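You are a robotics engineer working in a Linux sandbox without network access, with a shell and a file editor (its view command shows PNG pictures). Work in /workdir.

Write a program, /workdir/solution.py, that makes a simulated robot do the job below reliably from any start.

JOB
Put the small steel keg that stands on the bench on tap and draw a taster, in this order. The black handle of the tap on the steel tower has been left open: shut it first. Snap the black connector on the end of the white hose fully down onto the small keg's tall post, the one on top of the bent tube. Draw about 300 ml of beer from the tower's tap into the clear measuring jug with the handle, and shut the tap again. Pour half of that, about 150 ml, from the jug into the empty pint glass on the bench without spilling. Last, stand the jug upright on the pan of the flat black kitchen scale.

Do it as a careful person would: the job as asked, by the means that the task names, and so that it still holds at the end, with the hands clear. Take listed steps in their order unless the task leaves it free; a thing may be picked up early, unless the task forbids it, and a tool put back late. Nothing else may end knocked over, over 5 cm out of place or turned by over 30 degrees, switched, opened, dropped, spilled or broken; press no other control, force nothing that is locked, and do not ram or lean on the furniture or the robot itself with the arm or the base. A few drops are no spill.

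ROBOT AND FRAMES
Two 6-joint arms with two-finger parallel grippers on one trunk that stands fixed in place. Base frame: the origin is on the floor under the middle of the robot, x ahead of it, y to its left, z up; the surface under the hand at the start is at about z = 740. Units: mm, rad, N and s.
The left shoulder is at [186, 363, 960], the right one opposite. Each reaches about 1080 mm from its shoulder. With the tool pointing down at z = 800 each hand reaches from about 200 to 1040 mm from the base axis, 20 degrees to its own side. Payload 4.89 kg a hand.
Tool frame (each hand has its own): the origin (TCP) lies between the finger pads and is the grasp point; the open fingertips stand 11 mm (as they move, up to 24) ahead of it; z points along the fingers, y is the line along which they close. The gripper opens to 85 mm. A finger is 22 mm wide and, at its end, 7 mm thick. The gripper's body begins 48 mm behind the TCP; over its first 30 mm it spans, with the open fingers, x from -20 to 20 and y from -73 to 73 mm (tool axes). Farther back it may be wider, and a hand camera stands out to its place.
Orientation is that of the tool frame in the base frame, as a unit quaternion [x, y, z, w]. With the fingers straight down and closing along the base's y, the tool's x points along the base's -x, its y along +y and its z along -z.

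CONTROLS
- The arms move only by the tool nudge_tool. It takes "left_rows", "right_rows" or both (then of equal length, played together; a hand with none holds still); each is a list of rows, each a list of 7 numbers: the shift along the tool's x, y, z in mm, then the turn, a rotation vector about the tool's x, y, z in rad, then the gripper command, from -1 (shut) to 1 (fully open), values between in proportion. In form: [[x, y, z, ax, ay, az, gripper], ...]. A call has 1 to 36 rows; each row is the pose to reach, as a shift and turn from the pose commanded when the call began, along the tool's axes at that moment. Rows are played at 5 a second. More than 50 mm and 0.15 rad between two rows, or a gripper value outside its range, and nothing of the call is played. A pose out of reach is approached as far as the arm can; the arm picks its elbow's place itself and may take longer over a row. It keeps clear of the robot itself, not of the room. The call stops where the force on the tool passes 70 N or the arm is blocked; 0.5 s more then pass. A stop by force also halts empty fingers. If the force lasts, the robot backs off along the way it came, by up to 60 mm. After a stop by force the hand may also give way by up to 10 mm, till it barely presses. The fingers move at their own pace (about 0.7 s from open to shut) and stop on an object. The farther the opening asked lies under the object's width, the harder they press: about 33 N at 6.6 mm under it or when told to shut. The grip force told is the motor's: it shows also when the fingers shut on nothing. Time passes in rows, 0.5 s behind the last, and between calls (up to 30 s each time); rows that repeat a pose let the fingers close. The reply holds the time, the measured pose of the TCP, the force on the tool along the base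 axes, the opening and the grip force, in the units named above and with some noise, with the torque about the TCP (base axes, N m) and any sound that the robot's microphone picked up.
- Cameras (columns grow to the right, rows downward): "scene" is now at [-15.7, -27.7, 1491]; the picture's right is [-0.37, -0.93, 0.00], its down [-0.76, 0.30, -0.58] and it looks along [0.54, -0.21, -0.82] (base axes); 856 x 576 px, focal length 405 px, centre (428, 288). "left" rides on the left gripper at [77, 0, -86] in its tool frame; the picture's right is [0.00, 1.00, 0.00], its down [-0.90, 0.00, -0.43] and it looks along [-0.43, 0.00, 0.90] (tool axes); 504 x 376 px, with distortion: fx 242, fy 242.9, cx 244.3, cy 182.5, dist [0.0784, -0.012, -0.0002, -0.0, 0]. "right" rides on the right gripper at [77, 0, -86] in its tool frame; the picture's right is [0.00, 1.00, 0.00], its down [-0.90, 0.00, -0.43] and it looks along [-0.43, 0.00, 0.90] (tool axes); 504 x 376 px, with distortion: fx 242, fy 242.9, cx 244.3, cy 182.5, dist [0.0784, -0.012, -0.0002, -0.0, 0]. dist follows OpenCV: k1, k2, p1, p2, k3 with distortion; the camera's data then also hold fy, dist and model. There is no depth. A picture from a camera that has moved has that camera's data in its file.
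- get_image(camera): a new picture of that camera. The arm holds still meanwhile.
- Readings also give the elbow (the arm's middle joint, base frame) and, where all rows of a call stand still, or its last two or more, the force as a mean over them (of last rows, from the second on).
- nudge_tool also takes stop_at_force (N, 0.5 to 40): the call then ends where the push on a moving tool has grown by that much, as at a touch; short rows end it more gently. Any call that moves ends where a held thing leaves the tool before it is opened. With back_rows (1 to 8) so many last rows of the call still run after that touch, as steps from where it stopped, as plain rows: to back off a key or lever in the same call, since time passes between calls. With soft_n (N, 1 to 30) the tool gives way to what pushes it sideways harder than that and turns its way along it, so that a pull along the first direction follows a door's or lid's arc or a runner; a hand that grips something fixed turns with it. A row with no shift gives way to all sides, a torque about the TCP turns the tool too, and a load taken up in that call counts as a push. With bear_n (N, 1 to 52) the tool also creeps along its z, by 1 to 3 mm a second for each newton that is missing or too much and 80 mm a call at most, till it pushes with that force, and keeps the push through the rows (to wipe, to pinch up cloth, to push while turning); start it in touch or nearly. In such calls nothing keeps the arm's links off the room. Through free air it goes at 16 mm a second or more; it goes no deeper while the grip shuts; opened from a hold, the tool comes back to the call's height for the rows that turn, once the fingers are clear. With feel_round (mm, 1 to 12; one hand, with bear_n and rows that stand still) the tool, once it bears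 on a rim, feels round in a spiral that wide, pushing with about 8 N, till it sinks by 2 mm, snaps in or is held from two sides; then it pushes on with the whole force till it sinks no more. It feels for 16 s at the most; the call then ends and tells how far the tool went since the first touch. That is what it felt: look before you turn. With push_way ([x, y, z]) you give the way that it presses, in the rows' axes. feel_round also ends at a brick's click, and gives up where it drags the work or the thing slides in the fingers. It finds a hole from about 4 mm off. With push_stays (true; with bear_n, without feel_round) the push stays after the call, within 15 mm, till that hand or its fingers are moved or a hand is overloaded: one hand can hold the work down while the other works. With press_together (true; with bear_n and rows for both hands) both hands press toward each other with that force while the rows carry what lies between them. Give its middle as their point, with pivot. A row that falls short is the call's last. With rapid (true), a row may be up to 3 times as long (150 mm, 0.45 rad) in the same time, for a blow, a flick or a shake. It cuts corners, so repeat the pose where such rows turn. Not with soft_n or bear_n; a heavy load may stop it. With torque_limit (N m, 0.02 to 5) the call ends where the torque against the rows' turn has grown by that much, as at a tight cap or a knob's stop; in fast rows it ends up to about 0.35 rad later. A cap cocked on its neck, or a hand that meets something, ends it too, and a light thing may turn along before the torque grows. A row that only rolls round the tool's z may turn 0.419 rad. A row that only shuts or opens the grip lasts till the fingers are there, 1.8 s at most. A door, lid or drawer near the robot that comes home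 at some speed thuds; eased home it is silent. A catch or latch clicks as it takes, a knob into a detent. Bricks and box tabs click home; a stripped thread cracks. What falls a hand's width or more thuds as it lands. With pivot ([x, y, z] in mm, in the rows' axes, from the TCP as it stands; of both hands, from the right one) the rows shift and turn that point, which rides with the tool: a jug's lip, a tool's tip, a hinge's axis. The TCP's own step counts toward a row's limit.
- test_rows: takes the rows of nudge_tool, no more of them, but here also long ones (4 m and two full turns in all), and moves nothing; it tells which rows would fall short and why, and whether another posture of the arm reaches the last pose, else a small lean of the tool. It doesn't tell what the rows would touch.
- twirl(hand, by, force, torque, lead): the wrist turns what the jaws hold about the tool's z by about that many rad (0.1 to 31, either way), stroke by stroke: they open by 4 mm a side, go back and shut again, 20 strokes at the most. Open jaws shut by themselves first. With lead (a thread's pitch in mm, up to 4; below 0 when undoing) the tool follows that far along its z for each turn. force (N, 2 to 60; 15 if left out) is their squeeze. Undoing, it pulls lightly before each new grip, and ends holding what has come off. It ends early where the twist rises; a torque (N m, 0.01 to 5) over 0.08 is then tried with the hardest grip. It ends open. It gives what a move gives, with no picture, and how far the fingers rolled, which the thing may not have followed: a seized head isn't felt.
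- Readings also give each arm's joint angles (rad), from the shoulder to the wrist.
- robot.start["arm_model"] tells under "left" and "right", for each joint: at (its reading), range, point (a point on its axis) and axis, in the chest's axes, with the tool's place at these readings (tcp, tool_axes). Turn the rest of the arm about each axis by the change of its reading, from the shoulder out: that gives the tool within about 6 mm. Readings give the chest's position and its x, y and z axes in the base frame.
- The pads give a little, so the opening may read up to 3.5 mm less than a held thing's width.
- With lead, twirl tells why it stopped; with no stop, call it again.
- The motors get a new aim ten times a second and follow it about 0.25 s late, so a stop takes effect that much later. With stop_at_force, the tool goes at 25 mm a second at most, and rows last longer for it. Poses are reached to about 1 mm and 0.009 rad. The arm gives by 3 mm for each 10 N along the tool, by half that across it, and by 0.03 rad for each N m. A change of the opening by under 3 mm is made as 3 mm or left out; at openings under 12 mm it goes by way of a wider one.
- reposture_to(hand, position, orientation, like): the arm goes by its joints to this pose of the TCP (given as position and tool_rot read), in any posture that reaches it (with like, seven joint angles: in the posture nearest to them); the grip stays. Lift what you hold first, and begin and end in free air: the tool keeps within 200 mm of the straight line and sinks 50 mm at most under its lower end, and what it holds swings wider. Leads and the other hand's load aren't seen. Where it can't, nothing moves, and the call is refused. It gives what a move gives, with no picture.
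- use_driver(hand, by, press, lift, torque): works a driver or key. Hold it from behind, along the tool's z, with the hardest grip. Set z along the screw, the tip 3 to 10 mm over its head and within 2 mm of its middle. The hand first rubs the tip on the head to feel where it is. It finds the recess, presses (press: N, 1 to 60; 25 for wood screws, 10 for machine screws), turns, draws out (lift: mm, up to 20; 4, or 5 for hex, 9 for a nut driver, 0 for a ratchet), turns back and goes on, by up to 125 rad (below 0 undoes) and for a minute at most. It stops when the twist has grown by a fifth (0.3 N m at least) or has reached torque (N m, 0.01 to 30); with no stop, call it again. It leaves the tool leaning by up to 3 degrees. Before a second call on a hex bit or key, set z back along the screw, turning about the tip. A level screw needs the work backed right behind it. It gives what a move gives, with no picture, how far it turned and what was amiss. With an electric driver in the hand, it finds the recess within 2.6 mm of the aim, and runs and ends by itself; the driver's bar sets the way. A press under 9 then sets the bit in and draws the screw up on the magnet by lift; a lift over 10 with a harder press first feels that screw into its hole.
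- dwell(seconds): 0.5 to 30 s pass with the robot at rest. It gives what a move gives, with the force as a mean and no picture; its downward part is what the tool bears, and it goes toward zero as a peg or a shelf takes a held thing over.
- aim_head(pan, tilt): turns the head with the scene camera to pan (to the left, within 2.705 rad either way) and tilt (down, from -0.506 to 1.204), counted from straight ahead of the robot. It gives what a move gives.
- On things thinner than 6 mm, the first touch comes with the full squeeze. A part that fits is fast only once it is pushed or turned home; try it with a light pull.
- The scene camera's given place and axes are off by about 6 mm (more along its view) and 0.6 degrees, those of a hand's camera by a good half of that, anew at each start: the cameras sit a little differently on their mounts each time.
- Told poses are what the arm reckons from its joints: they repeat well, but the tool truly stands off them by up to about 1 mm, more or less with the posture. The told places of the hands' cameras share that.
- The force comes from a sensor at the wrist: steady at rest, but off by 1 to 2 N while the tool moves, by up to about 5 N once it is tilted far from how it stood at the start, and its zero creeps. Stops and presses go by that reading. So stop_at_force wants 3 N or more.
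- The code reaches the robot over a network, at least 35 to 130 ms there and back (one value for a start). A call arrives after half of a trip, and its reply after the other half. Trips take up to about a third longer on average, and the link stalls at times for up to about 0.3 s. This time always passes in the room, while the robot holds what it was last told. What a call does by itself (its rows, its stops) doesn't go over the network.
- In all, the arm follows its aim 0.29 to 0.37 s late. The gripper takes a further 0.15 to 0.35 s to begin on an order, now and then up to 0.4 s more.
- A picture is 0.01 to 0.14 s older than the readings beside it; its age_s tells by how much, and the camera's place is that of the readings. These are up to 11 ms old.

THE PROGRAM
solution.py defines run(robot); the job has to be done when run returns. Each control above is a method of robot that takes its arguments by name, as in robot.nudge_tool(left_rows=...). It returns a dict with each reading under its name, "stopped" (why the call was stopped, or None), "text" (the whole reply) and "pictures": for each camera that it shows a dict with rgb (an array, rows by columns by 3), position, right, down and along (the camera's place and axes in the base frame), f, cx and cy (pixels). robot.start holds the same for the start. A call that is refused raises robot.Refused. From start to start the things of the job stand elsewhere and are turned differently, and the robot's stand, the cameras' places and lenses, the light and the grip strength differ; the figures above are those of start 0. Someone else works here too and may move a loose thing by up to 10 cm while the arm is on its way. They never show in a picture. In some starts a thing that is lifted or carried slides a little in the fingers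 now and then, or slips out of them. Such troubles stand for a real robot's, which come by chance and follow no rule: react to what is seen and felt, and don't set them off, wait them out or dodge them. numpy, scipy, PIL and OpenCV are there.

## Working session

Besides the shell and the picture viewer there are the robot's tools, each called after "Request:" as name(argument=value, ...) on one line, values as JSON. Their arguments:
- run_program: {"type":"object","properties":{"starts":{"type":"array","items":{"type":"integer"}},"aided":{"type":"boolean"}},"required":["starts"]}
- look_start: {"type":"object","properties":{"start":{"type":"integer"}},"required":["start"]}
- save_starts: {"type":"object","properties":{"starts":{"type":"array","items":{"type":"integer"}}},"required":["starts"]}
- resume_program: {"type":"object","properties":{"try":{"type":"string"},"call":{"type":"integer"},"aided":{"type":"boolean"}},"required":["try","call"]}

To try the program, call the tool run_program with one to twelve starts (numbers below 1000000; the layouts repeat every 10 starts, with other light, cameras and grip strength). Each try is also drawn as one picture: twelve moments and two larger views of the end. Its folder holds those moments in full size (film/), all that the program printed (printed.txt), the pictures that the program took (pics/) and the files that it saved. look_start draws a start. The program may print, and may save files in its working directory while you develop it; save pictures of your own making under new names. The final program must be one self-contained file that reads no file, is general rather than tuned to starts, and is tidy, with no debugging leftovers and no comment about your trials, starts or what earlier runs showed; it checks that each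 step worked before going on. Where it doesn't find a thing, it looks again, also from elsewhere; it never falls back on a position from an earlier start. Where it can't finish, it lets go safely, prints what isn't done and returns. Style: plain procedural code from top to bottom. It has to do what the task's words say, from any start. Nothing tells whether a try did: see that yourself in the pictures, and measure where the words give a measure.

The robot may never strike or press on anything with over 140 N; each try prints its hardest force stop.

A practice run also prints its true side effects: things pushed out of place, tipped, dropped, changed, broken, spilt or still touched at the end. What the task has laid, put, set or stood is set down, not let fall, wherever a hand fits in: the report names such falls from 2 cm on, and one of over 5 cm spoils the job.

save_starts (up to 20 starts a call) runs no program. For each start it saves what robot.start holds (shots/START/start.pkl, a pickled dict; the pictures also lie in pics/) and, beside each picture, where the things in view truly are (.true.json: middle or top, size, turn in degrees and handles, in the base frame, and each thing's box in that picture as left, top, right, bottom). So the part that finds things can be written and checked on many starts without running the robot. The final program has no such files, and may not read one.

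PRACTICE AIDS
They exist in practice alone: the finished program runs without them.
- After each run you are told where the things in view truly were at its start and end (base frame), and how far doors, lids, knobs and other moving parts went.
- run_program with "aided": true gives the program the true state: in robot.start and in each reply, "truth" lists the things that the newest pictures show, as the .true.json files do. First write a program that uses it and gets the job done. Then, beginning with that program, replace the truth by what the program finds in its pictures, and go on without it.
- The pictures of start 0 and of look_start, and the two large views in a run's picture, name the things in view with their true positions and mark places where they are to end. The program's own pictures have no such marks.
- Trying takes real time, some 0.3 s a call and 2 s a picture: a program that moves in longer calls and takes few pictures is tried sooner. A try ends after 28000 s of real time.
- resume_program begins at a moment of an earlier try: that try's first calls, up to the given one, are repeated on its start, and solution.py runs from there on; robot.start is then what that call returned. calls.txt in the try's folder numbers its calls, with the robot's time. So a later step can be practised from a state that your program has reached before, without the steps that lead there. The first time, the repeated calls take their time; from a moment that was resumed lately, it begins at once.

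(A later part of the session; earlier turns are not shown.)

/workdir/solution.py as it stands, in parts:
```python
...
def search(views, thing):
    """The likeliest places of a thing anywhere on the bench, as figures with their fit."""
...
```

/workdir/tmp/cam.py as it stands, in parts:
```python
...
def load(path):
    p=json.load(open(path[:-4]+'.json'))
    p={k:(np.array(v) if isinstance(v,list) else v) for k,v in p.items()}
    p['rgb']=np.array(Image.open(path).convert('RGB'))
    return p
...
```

Request:
run_program(starts=[220,221,222,223,224,225,226,227,228,229,238,243])

```text
start 220: the program ran to its end; ended at 569 s after 282 calls; force stops 0; side effects: none; picture: runs/041_start220/film.png
truly, at the start (base frame, mm): tap handle middle [788.0, 150.0, 1074.0], turned to 32.0 degrees (shut 0.0, open 32.0); small keg beer post middle [480.0, -70.0, 1194.0], turned to 0.0 degrees (shut 0.0, open 180.0); measuring jug middle [270.0, 73.0, 812.0], turned -116.0 degrees; pint glass middle [571.0, 159.0, 815.0], turned 94.0 degrees; kitchen scale pan top [358.0, -470.0, 758.0], turned -90.0 degrees; small keg gas post middle [516.0, -32.0, 1081.0], turned to 0.0 degrees (shut 0.0, open 180.0); small keg clamp swing bolt middle [507.0, -91.0, 1057.0], turned to 0.1 degrees (shut 0.0, open 95.0); small keg clamp middle [492.0, -45.0, 1057.0], turned -98.0 degrees; small keg clamp wing nut middle [538.0, -96.0, 1057.0], turned to 4.8 degrees (shut 0.0, open 2520.0); small keg clamp jaw middle [530.0, -48.0, 1057.0], turned to -0.2 degrees (shut 0.0, open 115.0); small keg cap middle [508.0, -45.0, 983.0], turned 0.0 degrees
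truly, at the end (base frame, mm): tap handle middle [820.0, 150.0, 1083.0], turned to 0.0 degrees (shut 0.0, open 32.0); small keg beer post middle [480.0, -70.0, 1194.0], turned to 0.0 degrees (shut 0.0, open 180.0); measuring jug middle [349.0, -482.0, 830.0], turned -135.0 degrees; pint glass middle [571.0, 159.0, 815.0], turned 94.0 degrees; kitchen scale pan top [358.0, -470.0, 758.0], turned -90.0 degrees; black beer disconnect middle [463.0, -81.0, 1213.0], turned -152.0 degrees; black beer disconnect collar middle [479.0, -71.0, 1200.0], slid to -0.0 (shut 0.0, open 4.0)
truly, parts that move: tap handle turns from 0 (shut) to 32 (open) degrees: 32 at the start, 0 to 32 on the way, 0 at the end; small keg beer post turns from 0 (shut) to 180 (open) degrees: 0 at the start, 0 to 0 on the way, 0 at the end; small keg gas post turns from 0 (shut) to 180 (open) degrees: 0 at the start, 0 to 0 on the way, 0 at the end; small keg clamp swing bolt turns from 0 (shut) to 95 (open) degrees: 0.1 at the start, 0.1 to 0.2 on the way, 0.2 at the end; small keg clamp wing nut turns from 0 (shut) to 2520 (open) degrees: 4.8 at the start, 4.8 to 5.7 on the way, 5.7 at the end; small keg clamp jaw turns from 0 (shut) to 115 (open) degrees: -0.2 at the start, -0.2 to -0.2 on the way, -0.2 at the end; regulator knob turns from 0 (shut) to 300 (open) degrees: 0 at the start, 0 to 0 on the way, 0 at the end; gas bottle valve turns from 0 (shut) to 270 (open) degrees: 0 at the start, 0 to 0 on the way, 0 at the end

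start 221: the program ran to its end; ended at 540 s after 279 calls; force stops 0; side effects: none; picture: runs/041_start221/film.png
truly, at the start (base frame, mm): tap handle middle [788.0, 150.0, 1074.0], turned to 32.0 degrees (shut 0.0, open 32.0); small keg beer post middle [480.0, -70.0, 1194.0], turned to 0.0 degrees (shut 0.0, open 180.0); measuring jug middle [295.0, 171.0, 812.0], turned -3.0 degrees; pint glass middle [437.0, 501.0, 815.0], turned 180.0 degrees; kitchen scale pan top [358.0, -470.0, 758.0], turned -90.0 degrees; small keg gas post middle [516.0, -32.0, 1081.0], turned to 0.0 degrees (shut 0.0, open 180.0); small keg clamp swing bolt middle [507.0, -91.0, 1057.0], turned to 0.1 degrees (shut 0.0, open 95.0); small keg clamp middle [492.0, -45.0, 1057.0], turned -98.0 degrees; small keg clamp wing nut middle [538.0, -96.0, 1057.0], turned to 4.8 degrees (shut 0.0, open 2520.0); small keg clamp jaw middle [530.0, -48.0, 1057.0], turned to -0.2 degrees (shut 0.0, open 115.0); small keg cap middle [508.0, -45.0, 983.0], turned 0.0 degrees
truly, at the end (base frame, mm): tap handle middle [820.0, 150.0, 1083.0], turned to 0.0 degrees (shut 0.0, open 32.0); small keg beer post middle [480.0, -70.0, 1194.0], turned to 0.0 degrees (shut 0.0, open 180.0); measuring jug middle [346.0, -481.0, 830.0], turned -135.0 degrees; pint glass middle [437.0, 501.0, 815.0], turned 180.0 degrees; kitchen scale pan top [358.0, -470.0, 758.0], turned -90.0 degrees; black beer disconnect middle [463.0, -81.0, 1213.0], turned -150.0 degrees; black beer disconnect collar middle [479.0, -71.0, 1200.0], slid to -0.0 (shut 0.0, open 4.0)
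truly, parts that move: tap handle turns from 0 (shut) to 32 (open) degrees: 32 at the start, -0 to 32 on the way, 0 at the end; small keg beer post turns from 0 (shut) to 180 (open) degrees: 0 at the start, 0 to 0 on the way, 0 at the end; small keg gas post turns from 0 (shut) to 180 (open) degrees: 0 at the start, 0 to 0 on the way, 0 at the end; small keg clamp swing bolt turns from 0 (shut) to 95 (open) degrees: 0.1 at the start, 0.1 to 0.2 on the way, 0.2 at the end; small keg clamp wing nut turns from 0 (shut) to 2520 (open) degrees: 4.8 at the start, 4.8 to 5.3 on the way, 5.3 at the end; small keg clamp jaw turns from 0 (shut) to 115 (open) degrees: -0.2 at the start, -0.2 to -0.2 on the way, -0.2 at the end; regulator knob turns from 0 (shut) to 300 (open) degrees: 0 at the start, 0 to 0 on the way, 0 at the end; gas bottle valve turns from 0 (shut) to 270 (open) degrees: 0 at the start, 0 to 0 on the way, 0 at the end

start 222: the program ran to its end; ended at 554 s after 280 calls; force stops 0; side effects: none; picture: runs/041_start222/film.png
truly, at the start (base frame, mm): tap handle middle [788.0, 150.0, 1074.0], turned to 32.0 degrees (shut 0.0, open 32.0); small keg beer post middle [480.0, -70.0, 1194.0], turned to 0.0 degrees (shut 0.0, open 180.0); measuring jug middle [391.0, 264.0, 812.0], turned 172.0 degrees; pint glass middle [623.0, 167.0, 815.0], turned -92.0 degrees; kitchen scale pan top [358.0, -470.0, 758.0], turned -90.0 degrees; small keg clamp swing bolt middle [507.0, -91.0, 1057.0], turned to 0.1 degrees (shut 0.0, open 95.0); small keg gas post middle [516.0, -32.0, 1081.0], turned to 0.0 degrees (shut 0.0, open 180.0); small keg clamp middle [492.0, -45.0, 1057.0], turned -98.0 degrees; small keg clamp wing nut middle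 [538.0, -96.0, 1057.0], turned to 4.8 degrees (shut 0.0, open 2520.0); small keg clamp jaw middle [530.0, -48.0, 1057.0], turned to -0.2 degrees (shut 0.0, open 115.0); small keg cap middle [508.0, -45.0, 983.0], turned 0.0 degrees
truly, at the end (base frame, mm): tap handle middle [820.0, 150.0, 1083.0], turned to 0.0 degrees (shut 0.0, open 32.0); small keg beer post middle [480.0, -70.0, 1194.0], turned to 0.0 degrees (shut 0.0, open 180.0); measuring jug middle [365.0, -456.0, 830.0], turned 67.0 degrees; pint glass middle [623.0, 167.0, 815.0], turned -92.0 degrees; kitchen scale pan top [358.0, -470.0, 758.0], turned -90.0 degrees; black beer disconnect middle [463.0, -82.0, 1213.0], turned -149.0 degrees; black beer disconnect collar middle [479.0, -71.0, 1200.0], slid to -0.0 (shut 0.0, open 4.0)
truly, parts that move: tap handle turns from 0 (shut) to 32 (open) degrees: 32 at the start, -0 to 32 on the way, 0 at the end; small keg beer post turns from 0 (shut) to 180 (open) degrees: 0 at the start, 0 to 0 on the way, 0 at the end; small keg clamp swing bolt turns from 0 (shut) to 95 (open) degrees: 0.1 at the start, 0.1 to 0.2 on the way, 0.2 at the end; small keg gas post turns from 0 (shut) to 180 (open) degrees: 0 at the start, 0 to 0 on the way, 0 at the end; small keg clamp wing nut turns from 0 (shut) to 2520 (open) degrees: 4.8 at the start, 4.8 to 5.6 on the way, 5.6 at the end; small keg clamp jaw turns from 0 (shut) to 115 (open) degrees: -0.2 at the start, -0.2 to -0.2 on the way, -0.2 at the end; regulator knob turns from 0 (shut) to 300 (open) degrees: 0 at the start, 0 to 0 on the way, 0 at the end; gas bottle valve turns from 0 (shut) to 270 (open) degrees: 0 at the start, 0 to 0 on the way, 0 at the end

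start 223: the program ran to its end; ended at 638 s after 335 calls; force stops 0; side effects: none; picture: runs/041_start223/film.png
truly, at the start (base frame, mm): tap handle middle [888.0, 100.0, 1074.0], turned to 32.0 degrees (shut 0.0, open 32.0); small keg beer post middle [580.0, -120.0, 1194.0], turned to 0.0 degrees (shut 0.0, open 180.0); measuring jug middle [363.0, 298.0, 812.0], turned 36.0 degrees; pint glass middle [709.0, 122.0, 815.0], turned -29.0 degrees; kitchen scale pan top [458.0, -520.0, 758.0], turned -90.0 degrees; small keg clamp middle [592.0, -95.0, 1057.0], turned -98.0 degrees; small keg gas post middle [616.0, -82.0, 1081.0], turned to 0.0 degrees (shut 0.0, open 180.0); small keg clamp swing bolt middle [607.0, -141.0, 1057.0], turned to 0.1 degrees (shut 0.0, open 95.0); small keg clamp wing nut middle [638.0, -146.0, 1057.0], turned to 4.8 degrees (shut 0.0, open 2520.0); small keg clamp jaw middle [630.0, -98.0, 1057.0], turned to -0.2 degrees (shut 0.0, open 115.0); small keg cap middle [608.0, -95.0, 983.0], turned 0.0 degrees
truly, at the end (base frame, mm): tap handle middle [920.0, 100.0, 1083.0], turned to 0.0 degrees (shut 0.0, open 32.0); small keg beer post middle [580.0, -120.0, 1194.0], turned to 0.0 degrees (shut 0.0, open 180.0); measuring jug middle [463.0, -506.0, 830.0], turned 75.0 degrees; pint glass middle [709.0, 122.0, 815.0], turned -29.0 degrees; kitchen scale pan top [458.0, -520.0, 758.0], turned -90.0 degrees; black beer disconnect middle [561.0, -128.0, 1213.0], turned -164.0 degrees; black beer disconnect collar middle [579.0, -121.0, 1200.0], slid to -0.0 (shut 0.0, open 4.0)
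truly, parts that move: tap handle turns from 0 (shut) to 32 (open) degrees: 32 at the start, 0 to 32 on the way, 0 at the end; small keg beer post turns from 0 (shut) to 180 (open) degrees: 0 at the start, 0 to 0 on the way, 0 at the end; small keg gas post turns from 0 (shut) to 180 (open) degrees: 0 at the start, 0 to 0 on the way, 0 at the end; small keg clamp swing bolt turns from 0 (shut) to 95 (open) degrees: 0.1 at the start, 0.1 to 0.2 on the way, 0.2 at the end; small keg clamp wing nut turns from 0 (shut) to 2520 (open) degrees: 4.8 at the start, 4.8 to 5.1 on the way, 5.1 at the end; small keg clamp jaw turns from 0 (shut) to 115 (open) degrees: -0.2 at the start, -0.2 to -0.2 on the way, -0.2 at the end; grey gas disconnect collar slides from 0 (shut) to 4 (open) mm: -0 at the start, -0 to -0 on the way, -0 at the end; bleeder pull ring slides from 0 (shut) to 5 (open) mm: -0 at the start, -0 to -0 on the way, -0 at the end

start 224: the program ran to its end; ended at 615 s after 281 calls; force stops 0; side effects: none; picture: runs/041_start224/film.png
truly, at the start (base frame, mm): tap handle middle [788.0, 200.0, 1074.0], turned to 32.0 degrees (shut 0.0, open 32.0); small keg beer post middle [480.0, -20.0, 1194.0], turned to 0.0 degrees (shut 0.0, open 180.0); measuring jug middle [319.0, 505.0, 812.0], turned -82.0 degrees; pint glass middle [468.0, 266.0, 815.0], turned 82.0 degrees; kitchen scale pan top [358.0, -420.0, 758.0], turned -90.0 degrees; small keg gas post middle [516.0, 18.0, 1081.0], turned to 0.0 degrees (shut 0.0, open 180.0); small keg clamp swing bolt middle [507.0, -41.0, 1057.0], turned to 0.1 degrees (shut 0.0, open 95.0); small keg clamp middle [492.0, 5.0, 1057.0], turned -98.0 degrees; small keg clamp wing nut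 middle [538.0, -46.0, 1057.0], turned to 4.8 degrees (shut 0.0, open 2520.0); small keg clamp jaw middle [530.0, 2.0, 1057.0], turned to -0.2 degrees (shut 0.0, open 115.0); small keg cap middle [508.0, 5.0, 983.0], turned 0.0 degrees
truly, at the end (base frame, mm): tap handle middle [820.0, 200.0, 1083.0], turned to 0.0 degrees (shut 0.0, open 32.0); small keg beer post middle [480.0, -20.0, 1194.0], turned to 0.0 degrees (shut 0.0, open 180.0); measuring jug middle [347.0, -433.0, 830.0], turned -120.0 degrees; pint glass middle [468.0, 266.0, 815.0], turned 82.0 degrees; kitchen scale pan top [358.0, -420.0, 758.0], turned -90.0 degrees; black beer disconnect middle [463.0, -31.0, 1213.0], turned -153.0 degrees
truly, parts that move: tap handle turns from 0 (shut) to 32 (open) degrees: 32 at the start, -0 to 32 on the way, 0 at the end; small keg beer post turns from 0 (shut) to 180 (open) degrees: 0 at the start, 0 to 0 on the way, 0 at the end; small keg gas post turns from 0 (shut) to 180 (open) degrees: 0 at the start, 0 to 0 on the way, 0 at the end; small keg clamp swing bolt turns from 0 (shut) to 95 (open) degrees: 0.1 at the start, 0.1 to 0.2 on the way, 0.2 at the end; small keg clamp wing nut turns from 0 (shut) to 2520 (open) degrees: 4.8 at the start, 4.8 to 5.6 on the way, 5.6 at the end; small keg clamp jaw turns from 0 (shut) to 115 (open) degrees: -0.2 at the start, -0.2 to -0.2 on the way, -0.2 at the end; regulator knob turns from 0 (shut) to 300 (open) degrees: 0 at the start, 0 to 0 on the way, 0 at the end; gas bottle valve turns from 0 (shut) to 270 (open) degrees: 0 at the start, 0 to 0 on the way, 0 at the end

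start 225: the program ran to its end; ended at 564 s after 274 calls; force stops 0; side effects: none; picture: runs/041_start225/film.png
truly, at the start (base frame, mm): tap handle middle [838.0, 200.0, 1074.0], turned to 32.0 degrees (shut 0.0, open 32.0); small keg beer post middle [530.0, -20.0, 1194.0], turned to 0.0 degrees (shut 0.0, open 180.0); measuring jug middle [323.0, 135.0, 812.0], turned 150.0 degrees; pint glass middle [586.0, 205.0, 815.0], turned 0.0 degrees; kitchen scale pan top [408.0, -420.0, 758.0], turned -90.0 degrees; small keg clamp swing bolt middle [557.0, -41.0, 1057.0], turned to 0.1 degrees (shut 0.0, open 95.0); small keg clamp middle [542.0, 5.0, 1057.0], turned -98.0 degrees; small keg gas post middle [566.0, 18.0, 1081.0], turned to 0.0 degrees (shut 0.0, open 180.0); small keg clamp wing nut middle [588.0, -46.0, 1057.0], turned to 4.8 degrees (shut 0.0, open 2520.0); small keg clamp jaw middle [580.0, 2.0, 1057.0], turned to -0.2 degrees (shut 0.0, open 115.0); small keg cap middle [558.0, 5.0, 983.0], turned 0.0 degrees
truly, at the end (base frame, mm): tap handle middle [870.0, 200.0, 1083.0], turned to 0.0 degrees (shut 0.0, open 32.0); small keg beer post middle [530.0, -20.0, 1194.0], turned to 0.0 degrees (shut 0.0, open 180.0); measuring jug middle [409.0, -406.0, 830.0], turned 76.0 degrees; pint glass middle [586.0, 205.0, 815.0], turned 0.0 degrees; kitchen scale pan top [408.0, -420.0, 758.0], turned -90.0 degrees
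truly, parts that move: tap handle turns from 0 (shut) to 32 (open) degrees: 32 at the start, 0 to 32 on the way, 0 at the end; small keg beer post turns from 0 (shut) to 180 (open) degrees: 0 at the start, 0 to 0 on the way, 0 at the end; small keg clamp swing bolt turns from 0 (shut) to 95 (open) degrees: 0.1 at the start, 0.1 to 0.2 on the way, 0.2 at the end; small keg gas post turns from 0 (shut) to 180 (open) degrees: 0 at the start, 0 to 0 on the way, 0 at the end; small keg clamp wing nut turns from 0 (shut) to 2520 (open) degrees: 4.8 at the start, 4.8 to 5.5 on the way, 5.5 at the end; small keg clamp jaw turns from 0 (shut) to 115 (open) degrees: -0.2 at the start, -0.2 to -0.2 on the way, -0.2 at the end; regulator knob turns from 0 (shut) to 300 (open) degrees: 0 at the start, 0 to 0 on the way, 0 at the end; black beer disconnect collar slides from 0 (shut) to 4 (open) mm: -0 at the start, -0 to -0 on the way, -0 at the end

start 226: the program ran to its end; ended at 542 s after 276 calls; force stops 0; side effects: none; picture: runs/041_start226/film.png
truly, at the start (base frame, mm): tap handle middle [788.0, 150.0, 1074.0], turned to 32.0 degrees (shut 0.0, open 32.0); small keg beer post middle [480.0, -70.0, 1194.0], turned to 0.0 degrees (shut 0.0, open 180.0); measuring jug middle [271.0, 222.0, 812.0], turned -61.0 degrees; pint glass middle [619.0, 170.0, 815.0], turned -136.0 degrees; kitchen scale pan top [358.0, -470.0, 758.0], turned -90.0 degrees; small keg gas post middle [516.0, -31.0, 1081.0], turned to 0.0 degrees (shut 0.0, open 180.0); small keg clamp swing bolt middle [507.0, -91.0, 1057.0], turned to 0.1 degrees (shut 0.0, open 95.0); small keg clamp middle [492.0, -45.0, 1057.0], turned -98.0 degrees; small keg clamp wing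 nut middle [538.0, -96.0, 1057.0], turned to 4.8 degrees (shut 0.0, open 2520.0); small keg clamp jaw middle [530.0, -48.0, 1057.0], turned to -0.2 degrees (shut 0.0, open 115.0); small keg cap middle [508.0, -45.0, 983.0], turned 0.0 degrees
truly, at the end (base frame, mm): tap handle middle [820.0, 150.0, 1083.0], turned to 0.0 degrees (shut 0.0, open 32.0); small keg beer post middle [480.0, -70.0, 1194.0], turned to 0.0 degrees (shut 0.0, open 180.0); measuring jug middle [359.0, -456.0, 830.0], turned 76.0 degrees; pint glass middle [619.0, 170.0, 815.0], turned -136.0 degrees; kitchen scale pan top [358.0, -470.0, 758.0], turned -90.0 degrees; black beer disconnect middle [465.0, -84.0, 1213.0], turned -138.0 degrees; black beer disconnect collar middle [479.0, -71.0, 1200.0], slid to -0.0 (shut 0.0, open 4.0)
truly, parts that move: tap handle turns from 0 (shut) to 32 (open) degrees: 32 at the start, 0 to 32 on the way, 0 at the end; small keg beer post turns from 0 (shut) to 180 (open) degrees: 0 at the start, 0 to 0 on the way, 0 at the end; small keg gas post turns from 0 (shut) to 180 (open) degrees: 0 at the start, 0 to 0 on the way, 0 at the end; small keg clamp swing bolt turns from 0 (shut) to 95 (open) degrees: 0.1 at the start, 0.1 to 0.2 on the way, 0.2 at the end; small keg clamp wing nut turns from 0 (shut) to 2520 (open) degrees: 4.8 at the start, 4.8 to 5.1 on the way, 5.1 at the end; small keg clamp jaw turns from 0 (shut) to 115 (open) degrees: -0.2 at the start, -0.2 to -0.2 on the way, -0.2 at the end; regulator knob turns from 0 (shut) to 300 (open) degrees: 0 at the start, 0 to 0 on the way, 0 at the end; gas bottle valve turns from 0 (shut) to 270 (open) degrees: 0 at the start, 0 to 0 on the way, 0 at the end

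start 227: the program ran to its end; ended at 563 s after 273 calls; force stops 0; side effects: none; picture: runs/041_start227/film.png
truly, at the start (base frame, mm): tap handle middle [838.0, 150.0, 1074.0], turned to 32.0 degrees (shut 0.0, open 32.0); small keg beer post middle [530.0, -70.0, 1194.0], turned to 0.0 degrees (shut 0.0, open 180.0); measuring jug middle [302.0, 342.0, 812.0], turned 78.0 degrees; pint glass middle [522.0, 216.0, 815.0], turned 162.0 degrees; kitchen scale pan top [408.0, -470.0, 758.0], turned -90.0 degrees; small keg gas post middle [566.0, -31.0, 1081.0], turned to 0.0 degrees (shut 0.0, open 180.0); small keg clamp middle [542.0, -45.0, 1057.0], turned -98.0 degrees; small keg clamp swing bolt middle [557.0, -91.0, 1057.0], turned to 0.1 degrees (shut 0.0, open 95.0); small keg clamp wing nut middle [588.0, -96.0, 1057.0], turned to 4.8 degrees (shut 0.0, open 2520.0); small keg clamp jaw middle [580.0, -48.0, 1057.0], turned to -0.2 degrees (shut 0.0, open 115.0); small keg cap middle [558.0, -45.0, 983.0], turned 0.0 degrees
truly, at the end (base frame, mm): tap handle middle [870.0, 150.0, 1083.0], turned to 0.0 degrees (shut 0.0, open 32.0); small keg beer post middle [530.0, -70.0, 1194.0], turned to 0.0 degrees (shut 0.0, open 180.0); measuring jug middle [410.0, -455.0, 830.0], turned 75.0 degrees; pint glass middle [522.0, 216.0, 815.0], turned 162.0 degrees; kitchen scale pan top [408.0, -470.0, 758.0], turned -90.0 degrees; black beer disconnect middle [512.0, -78.0, 1213.0], turned -164.0 degrees; black beer disconnect collar middle [529.0, -71.0, 1200.0], slid to -0.0 (shut 0.0, open 4.0)
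truly, parts that move: tap handle turns from 0 (shut) to 32 (open) degrees: 32 at the start, -0 to 32 on the way, 0 at the end; small keg beer post turns from 0 (shut) to 180 (open) degrees: 0 at the start, 0 to 0 on the way, 0 at the end; small keg gas post turns from 0 (shut) to 180 (open) degrees: 0 at the start, 0 to 0 on the way, 0 at the end; small keg clamp swing bolt turns from 0 (shut) to 95 (open) degrees: 0.1 at the start, 0.1 to 0.2 on the way, 0.2 at the end; small keg clamp wing nut turns from 0 (shut) to 2520 (open) degrees: 4.8 at the start, 4.8 to 5.3 on the way, 5.3 at the end; small keg clamp jaw turns from 0 (shut) to 115 (open) degrees: -0.2 at the start, -0.2 to -0.2 on the way, -0.2 at the end; regulator knob turns from 0 (shut) to 300 (open) degrees: 0 at the start, 0 to 0 on the way, 0 at the end; grey gas disconnect collar slides from 0 (shut) to 4 (open) mm: -0 at the start, -0 to -0 on the way, -0 at the end

start 228: the program ran to its end; ended at 734 s after 350 calls; force stops 0; side effects: gas disconnect was pushed out of place; picture: runs/041_start228/film.png
truly, at the start (base frame, mm): tap handle middle [838.0, 150.0, 1074.0], turned to 32.0 degrees (shut 0.0, open 32.0); small keg beer post middle [530.0, -70.0, 1194.0], turned to 0.0 degrees (shut 0.0, open 180.0); measuring jug middle [400.0, 184.0, 812.0], turned -90.0 degrees; pint glass middle [680.0, 378.0, 815.0], turned -13.0 degrees; kitchen scale pan top [408.0, -470.0, 758.0], turned -90.0 degrees; small keg gas post middle [566.0, -32.0, 1081.0], turned to 0.0 degrees (shut 0.0, open 180.0); small keg clamp middle [542.0, -45.0, 1057.0], turned -98.0 degrees; small keg clamp swing bolt middle [557.0, -91.0, 1057.0], turned to 0.1 degrees (shut 0.0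, open 95.0); small keg clamp wing nut middle [588.0, -96.0, 1057.0], turned to 4.8 degrees (shut 0.0, open 2520.0); small keg clamp jaw middle [580.0, -48.0, 1057.0], turned to -0.2 degrees (shut 0.0, open 115.0); small keg cap middle [558.0, -45.0, 983.0], turned 0.0 degrees
truly, at the end (base frame, mm): tap handle middle [870.0, 150.0, 1083.0], turned to 0.0 degrees (shut 0.0, open 32.0); small keg beer post middle [530.0, -70.0, 1194.0], turned to 0.0 degrees (shut 0.0, open 180.0); measuring jug middle [410.0, -455.0, 830.0], turned 74.0 degrees; pint glass middle [680.0, 378.0, 815.0], turned -13.0 degrees; kitchen scale pan top [408.0, -470.0, 758.0], turned -90.0 degrees; black beer disconnect middle [512.0, -79.0, 1213.0], turned -160.0 degrees; black beer disconnect collar middle [529.0, -71.0, 1200.0], slid to -0.0 (shut 0.0, open 4.0)
truly, parts that move: tap handle turns from 0 (shut) to 32 (open) degrees: 32 at the start, 0 to 32 on the way, 0 at the end; small keg beer post turns from 0 (shut) to 180 (open) degrees: 0 at the start, 0 to 0 on the way, 0 at the end; small keg gas post turns from 0 (shut) to 180 (open) degrees: 0 at the start, 0 to 0 on the way, 0 at the end; small keg clamp swing bolt turns from 0 (shut) to 95 (open) degrees: 0.1 at the start, 0.1 to 0.2 on the way, 0.2 at the end; small keg clamp wing nut turns from 0 (shut) to 2520 (open) degrees: 4.8 at the start, 4.8 to 5.3 on the way, 5.3 at the end; small keg clamp jaw turns from 0 (shut) to 115 (open) degrees: -0.2 at the start, -0.2 to -0.2 on the way, -0.2 at the end; regulator knob turns from 0 (shut) to 300 (open) degrees: 0 at the start, 0 to 0 on the way, 0 at the end; gas shut-off lever turns from 0 (shut) to 90 (open) degrees: 0 at the start, 0 to 0 on the way, 0 at the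 end

start 229: the program ran to its end; ended at 581 s after 278 calls; force stops 0; side effects: none; picture: runs/041_start229/film.png
truly, at the start (base frame, mm): tap handle middle [788.0, 150.0, 1074.0], turned to 32.0 degrees (shut 0.0, open 32.0); small keg beer post middle [480.0, -70.0, 1194.0], turned to 0.0 degrees (shut 0.0, open 180.0); measuring jug middle [301.0, 327.0, 812.0], turned 11.0 degrees; pint glass middle [440.0, 464.0, 815.0], turned -6.0 degrees; kitchen scale pan top [358.0, -470.0, 758.0], turned -90.0 degrees; small keg gas post middle [516.0, -32.0, 1081.0], turned to 0.0 degrees (shut 0.0, open 180.0); small keg clamp swing bolt middle [507.0, -91.0, 1057.0], turned to 0.1 degrees (shut 0.0, open 95.0); small keg clamp middle [492.0, -45.0, 1057.0], turned -98.0 degrees; small keg clamp wing nut middle [538.0, -96.0, 1057.0], turned to 4.8 degrees (shut 0.0, open 2520.0); small keg clamp jaw middle [530.0, -48.0, 1057.0], turned to -0.2 degrees (shut 0.0, open 115.0); small keg cap middle [508.0, -45.0, 983.0], turned 0.0 degrees
truly, at the end (base frame, mm): tap handle middle [820.0, 150.0, 1083.0], turned to 0.0 degrees (shut 0.0, open 32.0); small keg beer post middle [480.0, -70.0, 1194.0], turned to 0.0 degrees (shut 0.0, open 180.0); measuring jug middle [345.0, -482.0, 830.0], turned -133.0 degrees; pint glass middle [440.0, 464.0, 815.0], turned -6.0 degrees; kitchen scale pan top [358.0, -470.0, 758.0], turned -90.0 degrees; black beer disconnect middle [465.0, -83.0, 1213.0], turned -139.0 degrees; black beer disconnect collar middle [479.0, -71.0, 1200.0], slid to -0.0 (shut 0.0, open 4.0)
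truly, parts that move: tap handle turns from 0 (shut) to 32 (open) degrees: 32 at the start, 0 to 32 on the way, 0 at the end; small keg beer post turns from 0 (shut) to 180 (open) degrees: 0 at the start, 0 to 0 on the way, 0 at the end; small keg gas post turns from 0 (shut) to 180 (open) degrees: 0 at the start, 0 to 0 on the way, 0 at the end; small keg clamp swing bolt turns from 0 (shut) to 95 (open) degrees: 0.1 at the start, 0.1 to 0.2 on the way, 0.2 at the end; small keg clamp wing nut turns from 0 (shut) to 2520 (open) degrees: 4.8 at the start, 4.8 to 5.1 on the way, 5.1 at the end; small keg clamp jaw turns from 0 (shut) to 115 (open) degrees: -0.2 at the start, -0.2 to -0.2 on the way, -0.2 at the end; regulator knob turns from 0 (shut) to 300 (open) degrees: 0 at the start, 0 to 0 on the way, 0 at the end; gas bottle valve turns from 0 (shut) to 270 (open) degrees: 0 at the start, 0 to 0 on the way, 0 at the end

start 238: the program ran to its end; ended at 600 s after 315 calls; force stops 0; side effects: none; picture: runs/041_start238/film.png
truly, at the start (base frame, mm): tap handle middle [838.0, 150.0, 1074.0], turned to 32.0 degrees (shut 0.0, open 32.0); small keg beer post middle [530.0, -70.0, 1194.0], turned to 0.0 degrees (shut 0.0, open 180.0); measuring jug middle [400.0, 184.0, 812.0], turned -90.0 degrees; pint glass middle [680.0, 378.0, 815.0], turned -13.0 degrees; kitchen scale pan top [408.0, -470.0, 758.0], turned -90.0 degrees; small keg gas post middle [566.0, -32.0, 1081.0], turned to 0.0 degrees (shut 0.0, open 180.0); small keg clamp middle [542.0, -45.0, 1057.0], turned -98.0 degrees; small keg clamp swing bolt middle [557.0, -91.0, 1057.0], turned to 0.1 degrees (shut 0.0, open 95.0); small keg clamp wing nut middle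 [588.0, -96.0, 1057.0], turned to 4.8 degrees (shut 0.0, open 2520.0); small keg clamp jaw middle [580.0, -48.0, 1057.0], turned to -0.2 degrees (shut 0.0, open 115.0); small keg cap middle [558.0, -45.0, 983.0], turned 0.0 degrees
truly, at the end (base frame, mm): tap handle middle [870.0, 150.0, 1083.0], turned to 0.0 degrees (shut 0.0, open 32.0); small keg beer post middle [530.0, -70.0, 1194.0], turned to 0.0 degrees (shut 0.0, open 180.0); measuring jug middle [410.0, -457.0, 830.0], turned 75.0 degrees; pint glass middle [680.0, 378.0, 815.0], turned -13.0 degrees; kitchen scale pan top [408.0, -470.0, 758.0], turned -90.0 degrees; black beer disconnect middle [512.0, -79.0, 1213.0], turned -159.0 degrees; black beer disconnect collar middle [529.0, -71.0, 1200.0], slid to -0.0 (shut 0.0, open 4.0)
truly, parts that move: tap handle turns from 0 (shut) to 32 (open) degrees: 32 at the start, 0 to 32 on the way, 0 at the end; small keg beer post turns from 0 (shut) to 180 (open) degrees: 0 at the start, 0 to 0 on the way, 0 at the end; small keg gas post turns from 0 (shut) to 180 (open) degrees: 0 at the start, 0 to 0 on the way, 0 at the end; small keg clamp swing bolt turns from 0 (shut) to 95 (open) degrees: 0.1 at the start, 0.1 to 0.2 on the way, 0.2 at the end; small keg clamp wing nut turns from 0 (shut) to 2520 (open) degrees: 4.8 at the start, 4.8 to 5.2 on the way, 5.2 at the end; small keg clamp jaw turns from 0 (shut) to 115 (open) degrees: -0.2 at the start, -0.2 to -0.2 on the way, -0.2 at the end; regulator knob turns from 0 (shut) to 300 (open) degrees: 0 at the start, 0 to 0 on the way, 0 at the end; gas shut-off lever turns from 0 (shut) to 90 (open) degrees: 0 at the start, 0 to 0 on the way, 0 at the end

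start 243: the program did not end by itself; ended at 37 s after 30 calls; force stops 0; side effects: none; picture: runs/041_start243/film.png
truly, at the start (base frame, mm): tap handle middle [888.0, 100.0, 1074.0], turned to 32.0 degrees (shut 0.0, open 32.0); small keg beer post middle [580.0, -120.0, 1194.0], turned to 0.0 degrees (shut 0.0, open 180.0); measuring jug middle [363.0, 298.0, 812.0], turned 36.0 degrees; pint glass middle [709.0, 122.0, 815.0], turned -29.0 degrees; kitchen scale pan top [458.0, -520.0, 758.0], turned -90.0 degrees; small keg clamp middle [592.0, -95.0, 1057.0], turned -98.0 degrees; small keg gas post middle [616.0, -81.0, 1081.0], turned to 0.0 degrees (shut 0.0, open 180.0); small keg clamp swing bolt middle [607.0, -141.0, 1057.0], turned to 0.1 degrees (shut 0.0, open 95.0); small keg clamp jaw middle [630.0, -98.0, 1057.0], turned to -0.2 degrees (shut 0.0, open 115.0); small keg clamp wing nut middle [638.0, -146.0, 1057.0], turned to 4.8 degrees (shut 0.0, open 2520.0); small keg cap middle [608.0, -95.0, 983.0], turned 0.0 degrees
truly, at the end (base frame, mm): tap handle middle [888.0, 100.0, 1074.0], turned to 32.0 degrees (shut 0.0, open 32.0); small keg beer post middle [580.0, -120.0, 1194.0], turned to 0.0 degrees (shut 0.0, open 180.0); measuring jug middle [363.0, 298.0, 812.0], turned 36.0 degrees; pint glass middle [709.0, 122.0, 815.0], turned -29.0 degrees; kitchen scale pan top [458.0, -520.0, 758.0], turned -90.0 degrees
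truly, parts that move: tap handle turns from 0 (shut) to 32 (open) degrees: 32 at the start, 32 to 32 on the way, 32 at the end; small keg beer post turns from 0 (shut) to 180 (open) degrees: 0 at the start, 0 to 0 on the way, 0 at the end; small keg gas post turns from 0 (shut) to 180 (open) degrees: 0 at the start, 0 to 0 on the way, 0 at the end; small keg clamp swing bolt turns from 0 (shut) to 95 (open) degrees: 0.1 at the start, 0.1 to 0.1 on the way, 0.1 at the end; small keg clamp jaw turns from 0 (shut) to 115 (open) degrees: -0.2 at the start, -0.2 to -0.2 on the way, -0.2 at the end; small keg clamp wing nut turns from 0 (shut) to 2520 (open) degrees: 4.8 at the start, 4.8 to 4.8 on the way, 4.8 at the end
```

```bash
cd /workdir/runs; ls -la 041_start243 041_start243/pics 041_start228; for s in 041_*; do echo "== $s: $(cat $s/printed.txt | tail -20)"; done; tail -5 041_start243/calls.txt; free -m; nproc; uptime; df -h /workdir | tail -1
```

```text
041_start228:
total 1600
drwxr-xr-x   4 agent agent    4096 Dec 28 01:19 .
drwxr-xr-x 113 agent agent    4096 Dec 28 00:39 ..
-rw-r--r--   1 agent agent    7483 Jan  1  1970 calls.txt
drwxr-xr-x   2 agent agent    4096 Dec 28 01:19 film
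-rw-r--r--   1 agent agent 1530711 Jan  1  1970 film.png
drwxr-xr-x   2 agent agent   12288 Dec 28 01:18 pics
-rw-r--r--   1 agent agent       0 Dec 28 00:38 printed.txt
-rw-r--r--   1 agent agent   71993 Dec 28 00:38 solution.py

041_start243:
total 1308
drwxr-xr-x   4 agent agent    4096 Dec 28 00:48 .
drwxr-xr-x 113 agent agent    4096 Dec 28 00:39 ..
-rw-r--r--   1 agent agent     567 Jan  1  1970 calls.txt
drwxr-xr-x   2 agent agent    4096 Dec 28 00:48 film
-rw-r--r--   1 agent agent 1242498 Jan  1  1970 film.png
drwxr-xr-x   2 agent agent    4096 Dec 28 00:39 pics
-rw-r--r--   1 agent agent       0 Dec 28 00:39 printed.txt
-rw-r--r--   1 agent agent   71993 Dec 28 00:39 solution.py

041_start243/pics:
total 3404
drwxr-xr-x 2 agent agent   4096 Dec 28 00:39 .
drwxr-xr-x 4 agent agent   4096 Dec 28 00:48 ..
-rw-r--r-- 1 agent agent    267 Jan  1  1970 000_left.json
-rw-r--r-- 1 agent agent 283155 Jan  1  1970 000_left.png
-rw-r--r-- 1 agent agent    271 Jan  1  1970 000_right.json
-rw-r--r-- 1 agent agent 252541 Jan  1  1970 000_right.png
-rw-r--r-- 1 agent agent    195 Jan  1  1970 000_scene.json
-rw-r--r-- 1 agent agent 721184 Jan  1  1970 000_scene.png
-rw-r--r-- 1 agent agent    270 Jan  1  1970 007_left.json
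-rw-r--r-- 1 agent agent 279372 Jan  1  1970 007_left.png
-rw-r--r-- 1 agent agent    271 Jan  1  1970 011_left.json
-rw-r--r-- 1 agent agent 281819 Jan  1  1970 011_left.png
-rw-r--r-- 1 agent agent    269 Jan  1  1970 014_left.json
-rw-r--r-- 1 agent agent 296295 Jan  1  1970 014_left.png
-rw-r--r-- 1 agent agent    266 Jan  1  1970 018_left.json
-rw-r--r-- 1 agent agent 292897 Jan  1  1970 018_left.png
-rw-r--r-- 1 agent agent    271 Jan  1  1970 024_right.json
-rw-r--r-- 1 agent agent 240740 Jan  1  1970 024_right.png
-rw-r--r-- 1 agent agent    270 Jan  1  1970 028_right.json
-rw-r--r-- 1 agent agent 249407 Jan  1  1970 028_right.png
-rw-r--r-- 1 agent agent    271 Jan  1  1970 031_right.json
-rw-r--r-- 1 agent agent 262318 Jan  1  1970 031_right.png
-rw-r--r-- 1 agent agent    268 Jan  1  1970 035_right.json
-rw-r--r-- 1 agent agent 249670 Jan  1  1970 035_right.png
== 041_start220: 
== 041_start221: 
== 041_start222: 
== 041_start223: 
== 041_start224: 
== 041_start225: 
== 041_start226: 
== 041_start227: 
== 041_start228: 
== 041_start229: 
== 041_start238: 
== 041_start243: 
26 31.8 s get_image
27 34.4 s nudge_tool
28 35.4 s dwell
29 35.5 s get_image
30 37.2 s nudge_tool
               total        used        free      shared  buff/cache   available
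Mem:            3984         378        3474          13         362        3605
Swap:              0           0           0
2
 01:20:20 up  9:51,  0 users,  load average: 0.29, 0.23, 1.86
/dev/vda        252G  4.8G   77G   6% /
```

View /workdir/runs/041_start228/film.png

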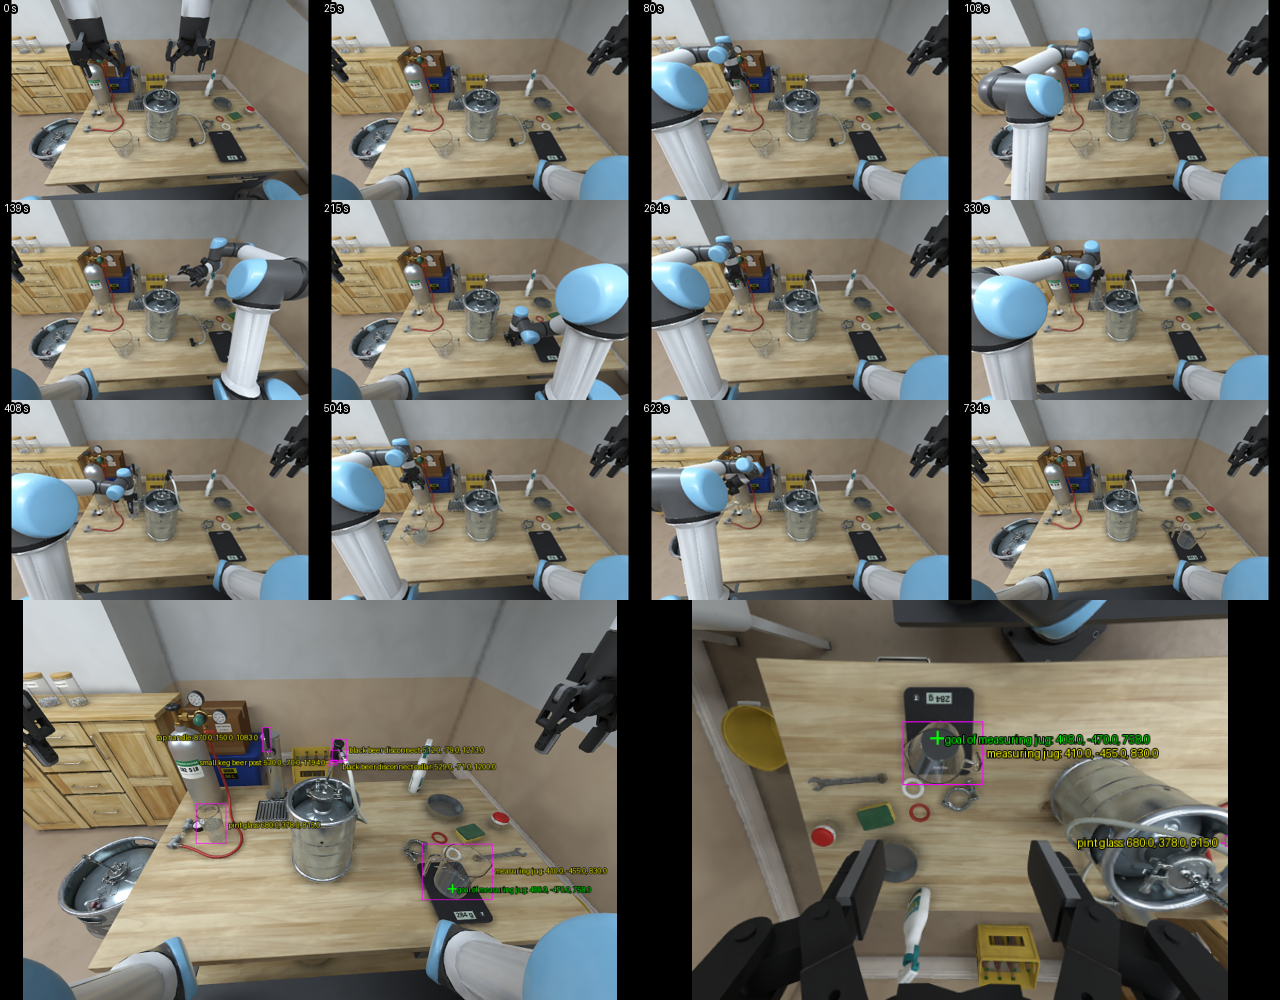

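```bash
cd /workdir/tmp; cat > t_mem.py <<'E'
import sys,json,resource,time,glob,cv2,numpy as np
sys.path.insert(0,'/workdir')
import solution as S
rss=lambda:resource.getrusage(resource.RUSAGE_SELF).ru_maxrss/1024
print('import',rss())
V=[]
for f in sorted(glob.glob('/workdir/runs/041_start243/pics/0*_[lr]*.json'))[2:]:
    d=json.load(open(f)); d={k:np.array(v) for k,v in d.items() if k in S.VIEW_DATA}; d['rgb']=cv2.imread(f[:-4]+'png')[...,::-1].copy(); d['opening']=85; V.append(d)
for t in ('keg','tap','jug','glass','scale'):
    t0=time.time(); r=S.search(V,t)[0]; print(t,r[0].round(1),round(r[1],2),'%.1fs'%(time.time()-t0),rss())
t0=time.time(); r=S.search(V[4:],'plug')[0]; print(r,time.time()-t0,rss())
E
python3 t_mem.py
```

```text
import 77.30078125
keg [609.1 -97.5 740. ] 0.39 3.2s 192.46875
tap [9.239e+02 9.910e+01 1.023e+03 0.000e+00 6.000e-01] 0.28 10.7s 320.859375
jug [350.2 287.1 883.5] 0.24 3.9s 351.234375
glass [254.6 650.9 889. ] -0.0 3.4s 357.00390625
scale [ 440.1 -524.4  758.     0. ] 0.37 7.2s 414.2421875
(array([ 4.73881459e+02, -3.04568376e+02,  7.52700000e+02,  1.36399505e-02]), np.float64(0.5107634911170372)) 2.6976449489593506 424.99609375
```

```bash
cd /workdir/tmp; python3 - <<'E'
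import glob,cv2,json,numpy as np
F=sorted(glob.glob('/workdir/runs/041_start228/pics/*_left.png'))
F=[f for f in F if 215<=int(f.split('/')[-1][:3])<=344]
ims=[]
for f in F:
    im=cv2.imread(f); d=json.load(open(f[:-3]+'json'))
    im=cv2.resize(im,None,fx=0.5,fy=0.5,interpolation=cv2.INTER_AREA)
    cv2.putText(im,f.split('/')[-1][:3]+' '+str(np.round(d['position']).astype(int).tolist()),(2,12),0,0.42,(0,255,255),1); ims.append(im)
while len(ims)%7: ims.append(0*ims[0])
cv2.imwrite('v.png',np.vstack([np.hstack(ims[k:k+7]) for k in range(0,len(ims),7)])); print(len(F))
E
```

```text
37
```

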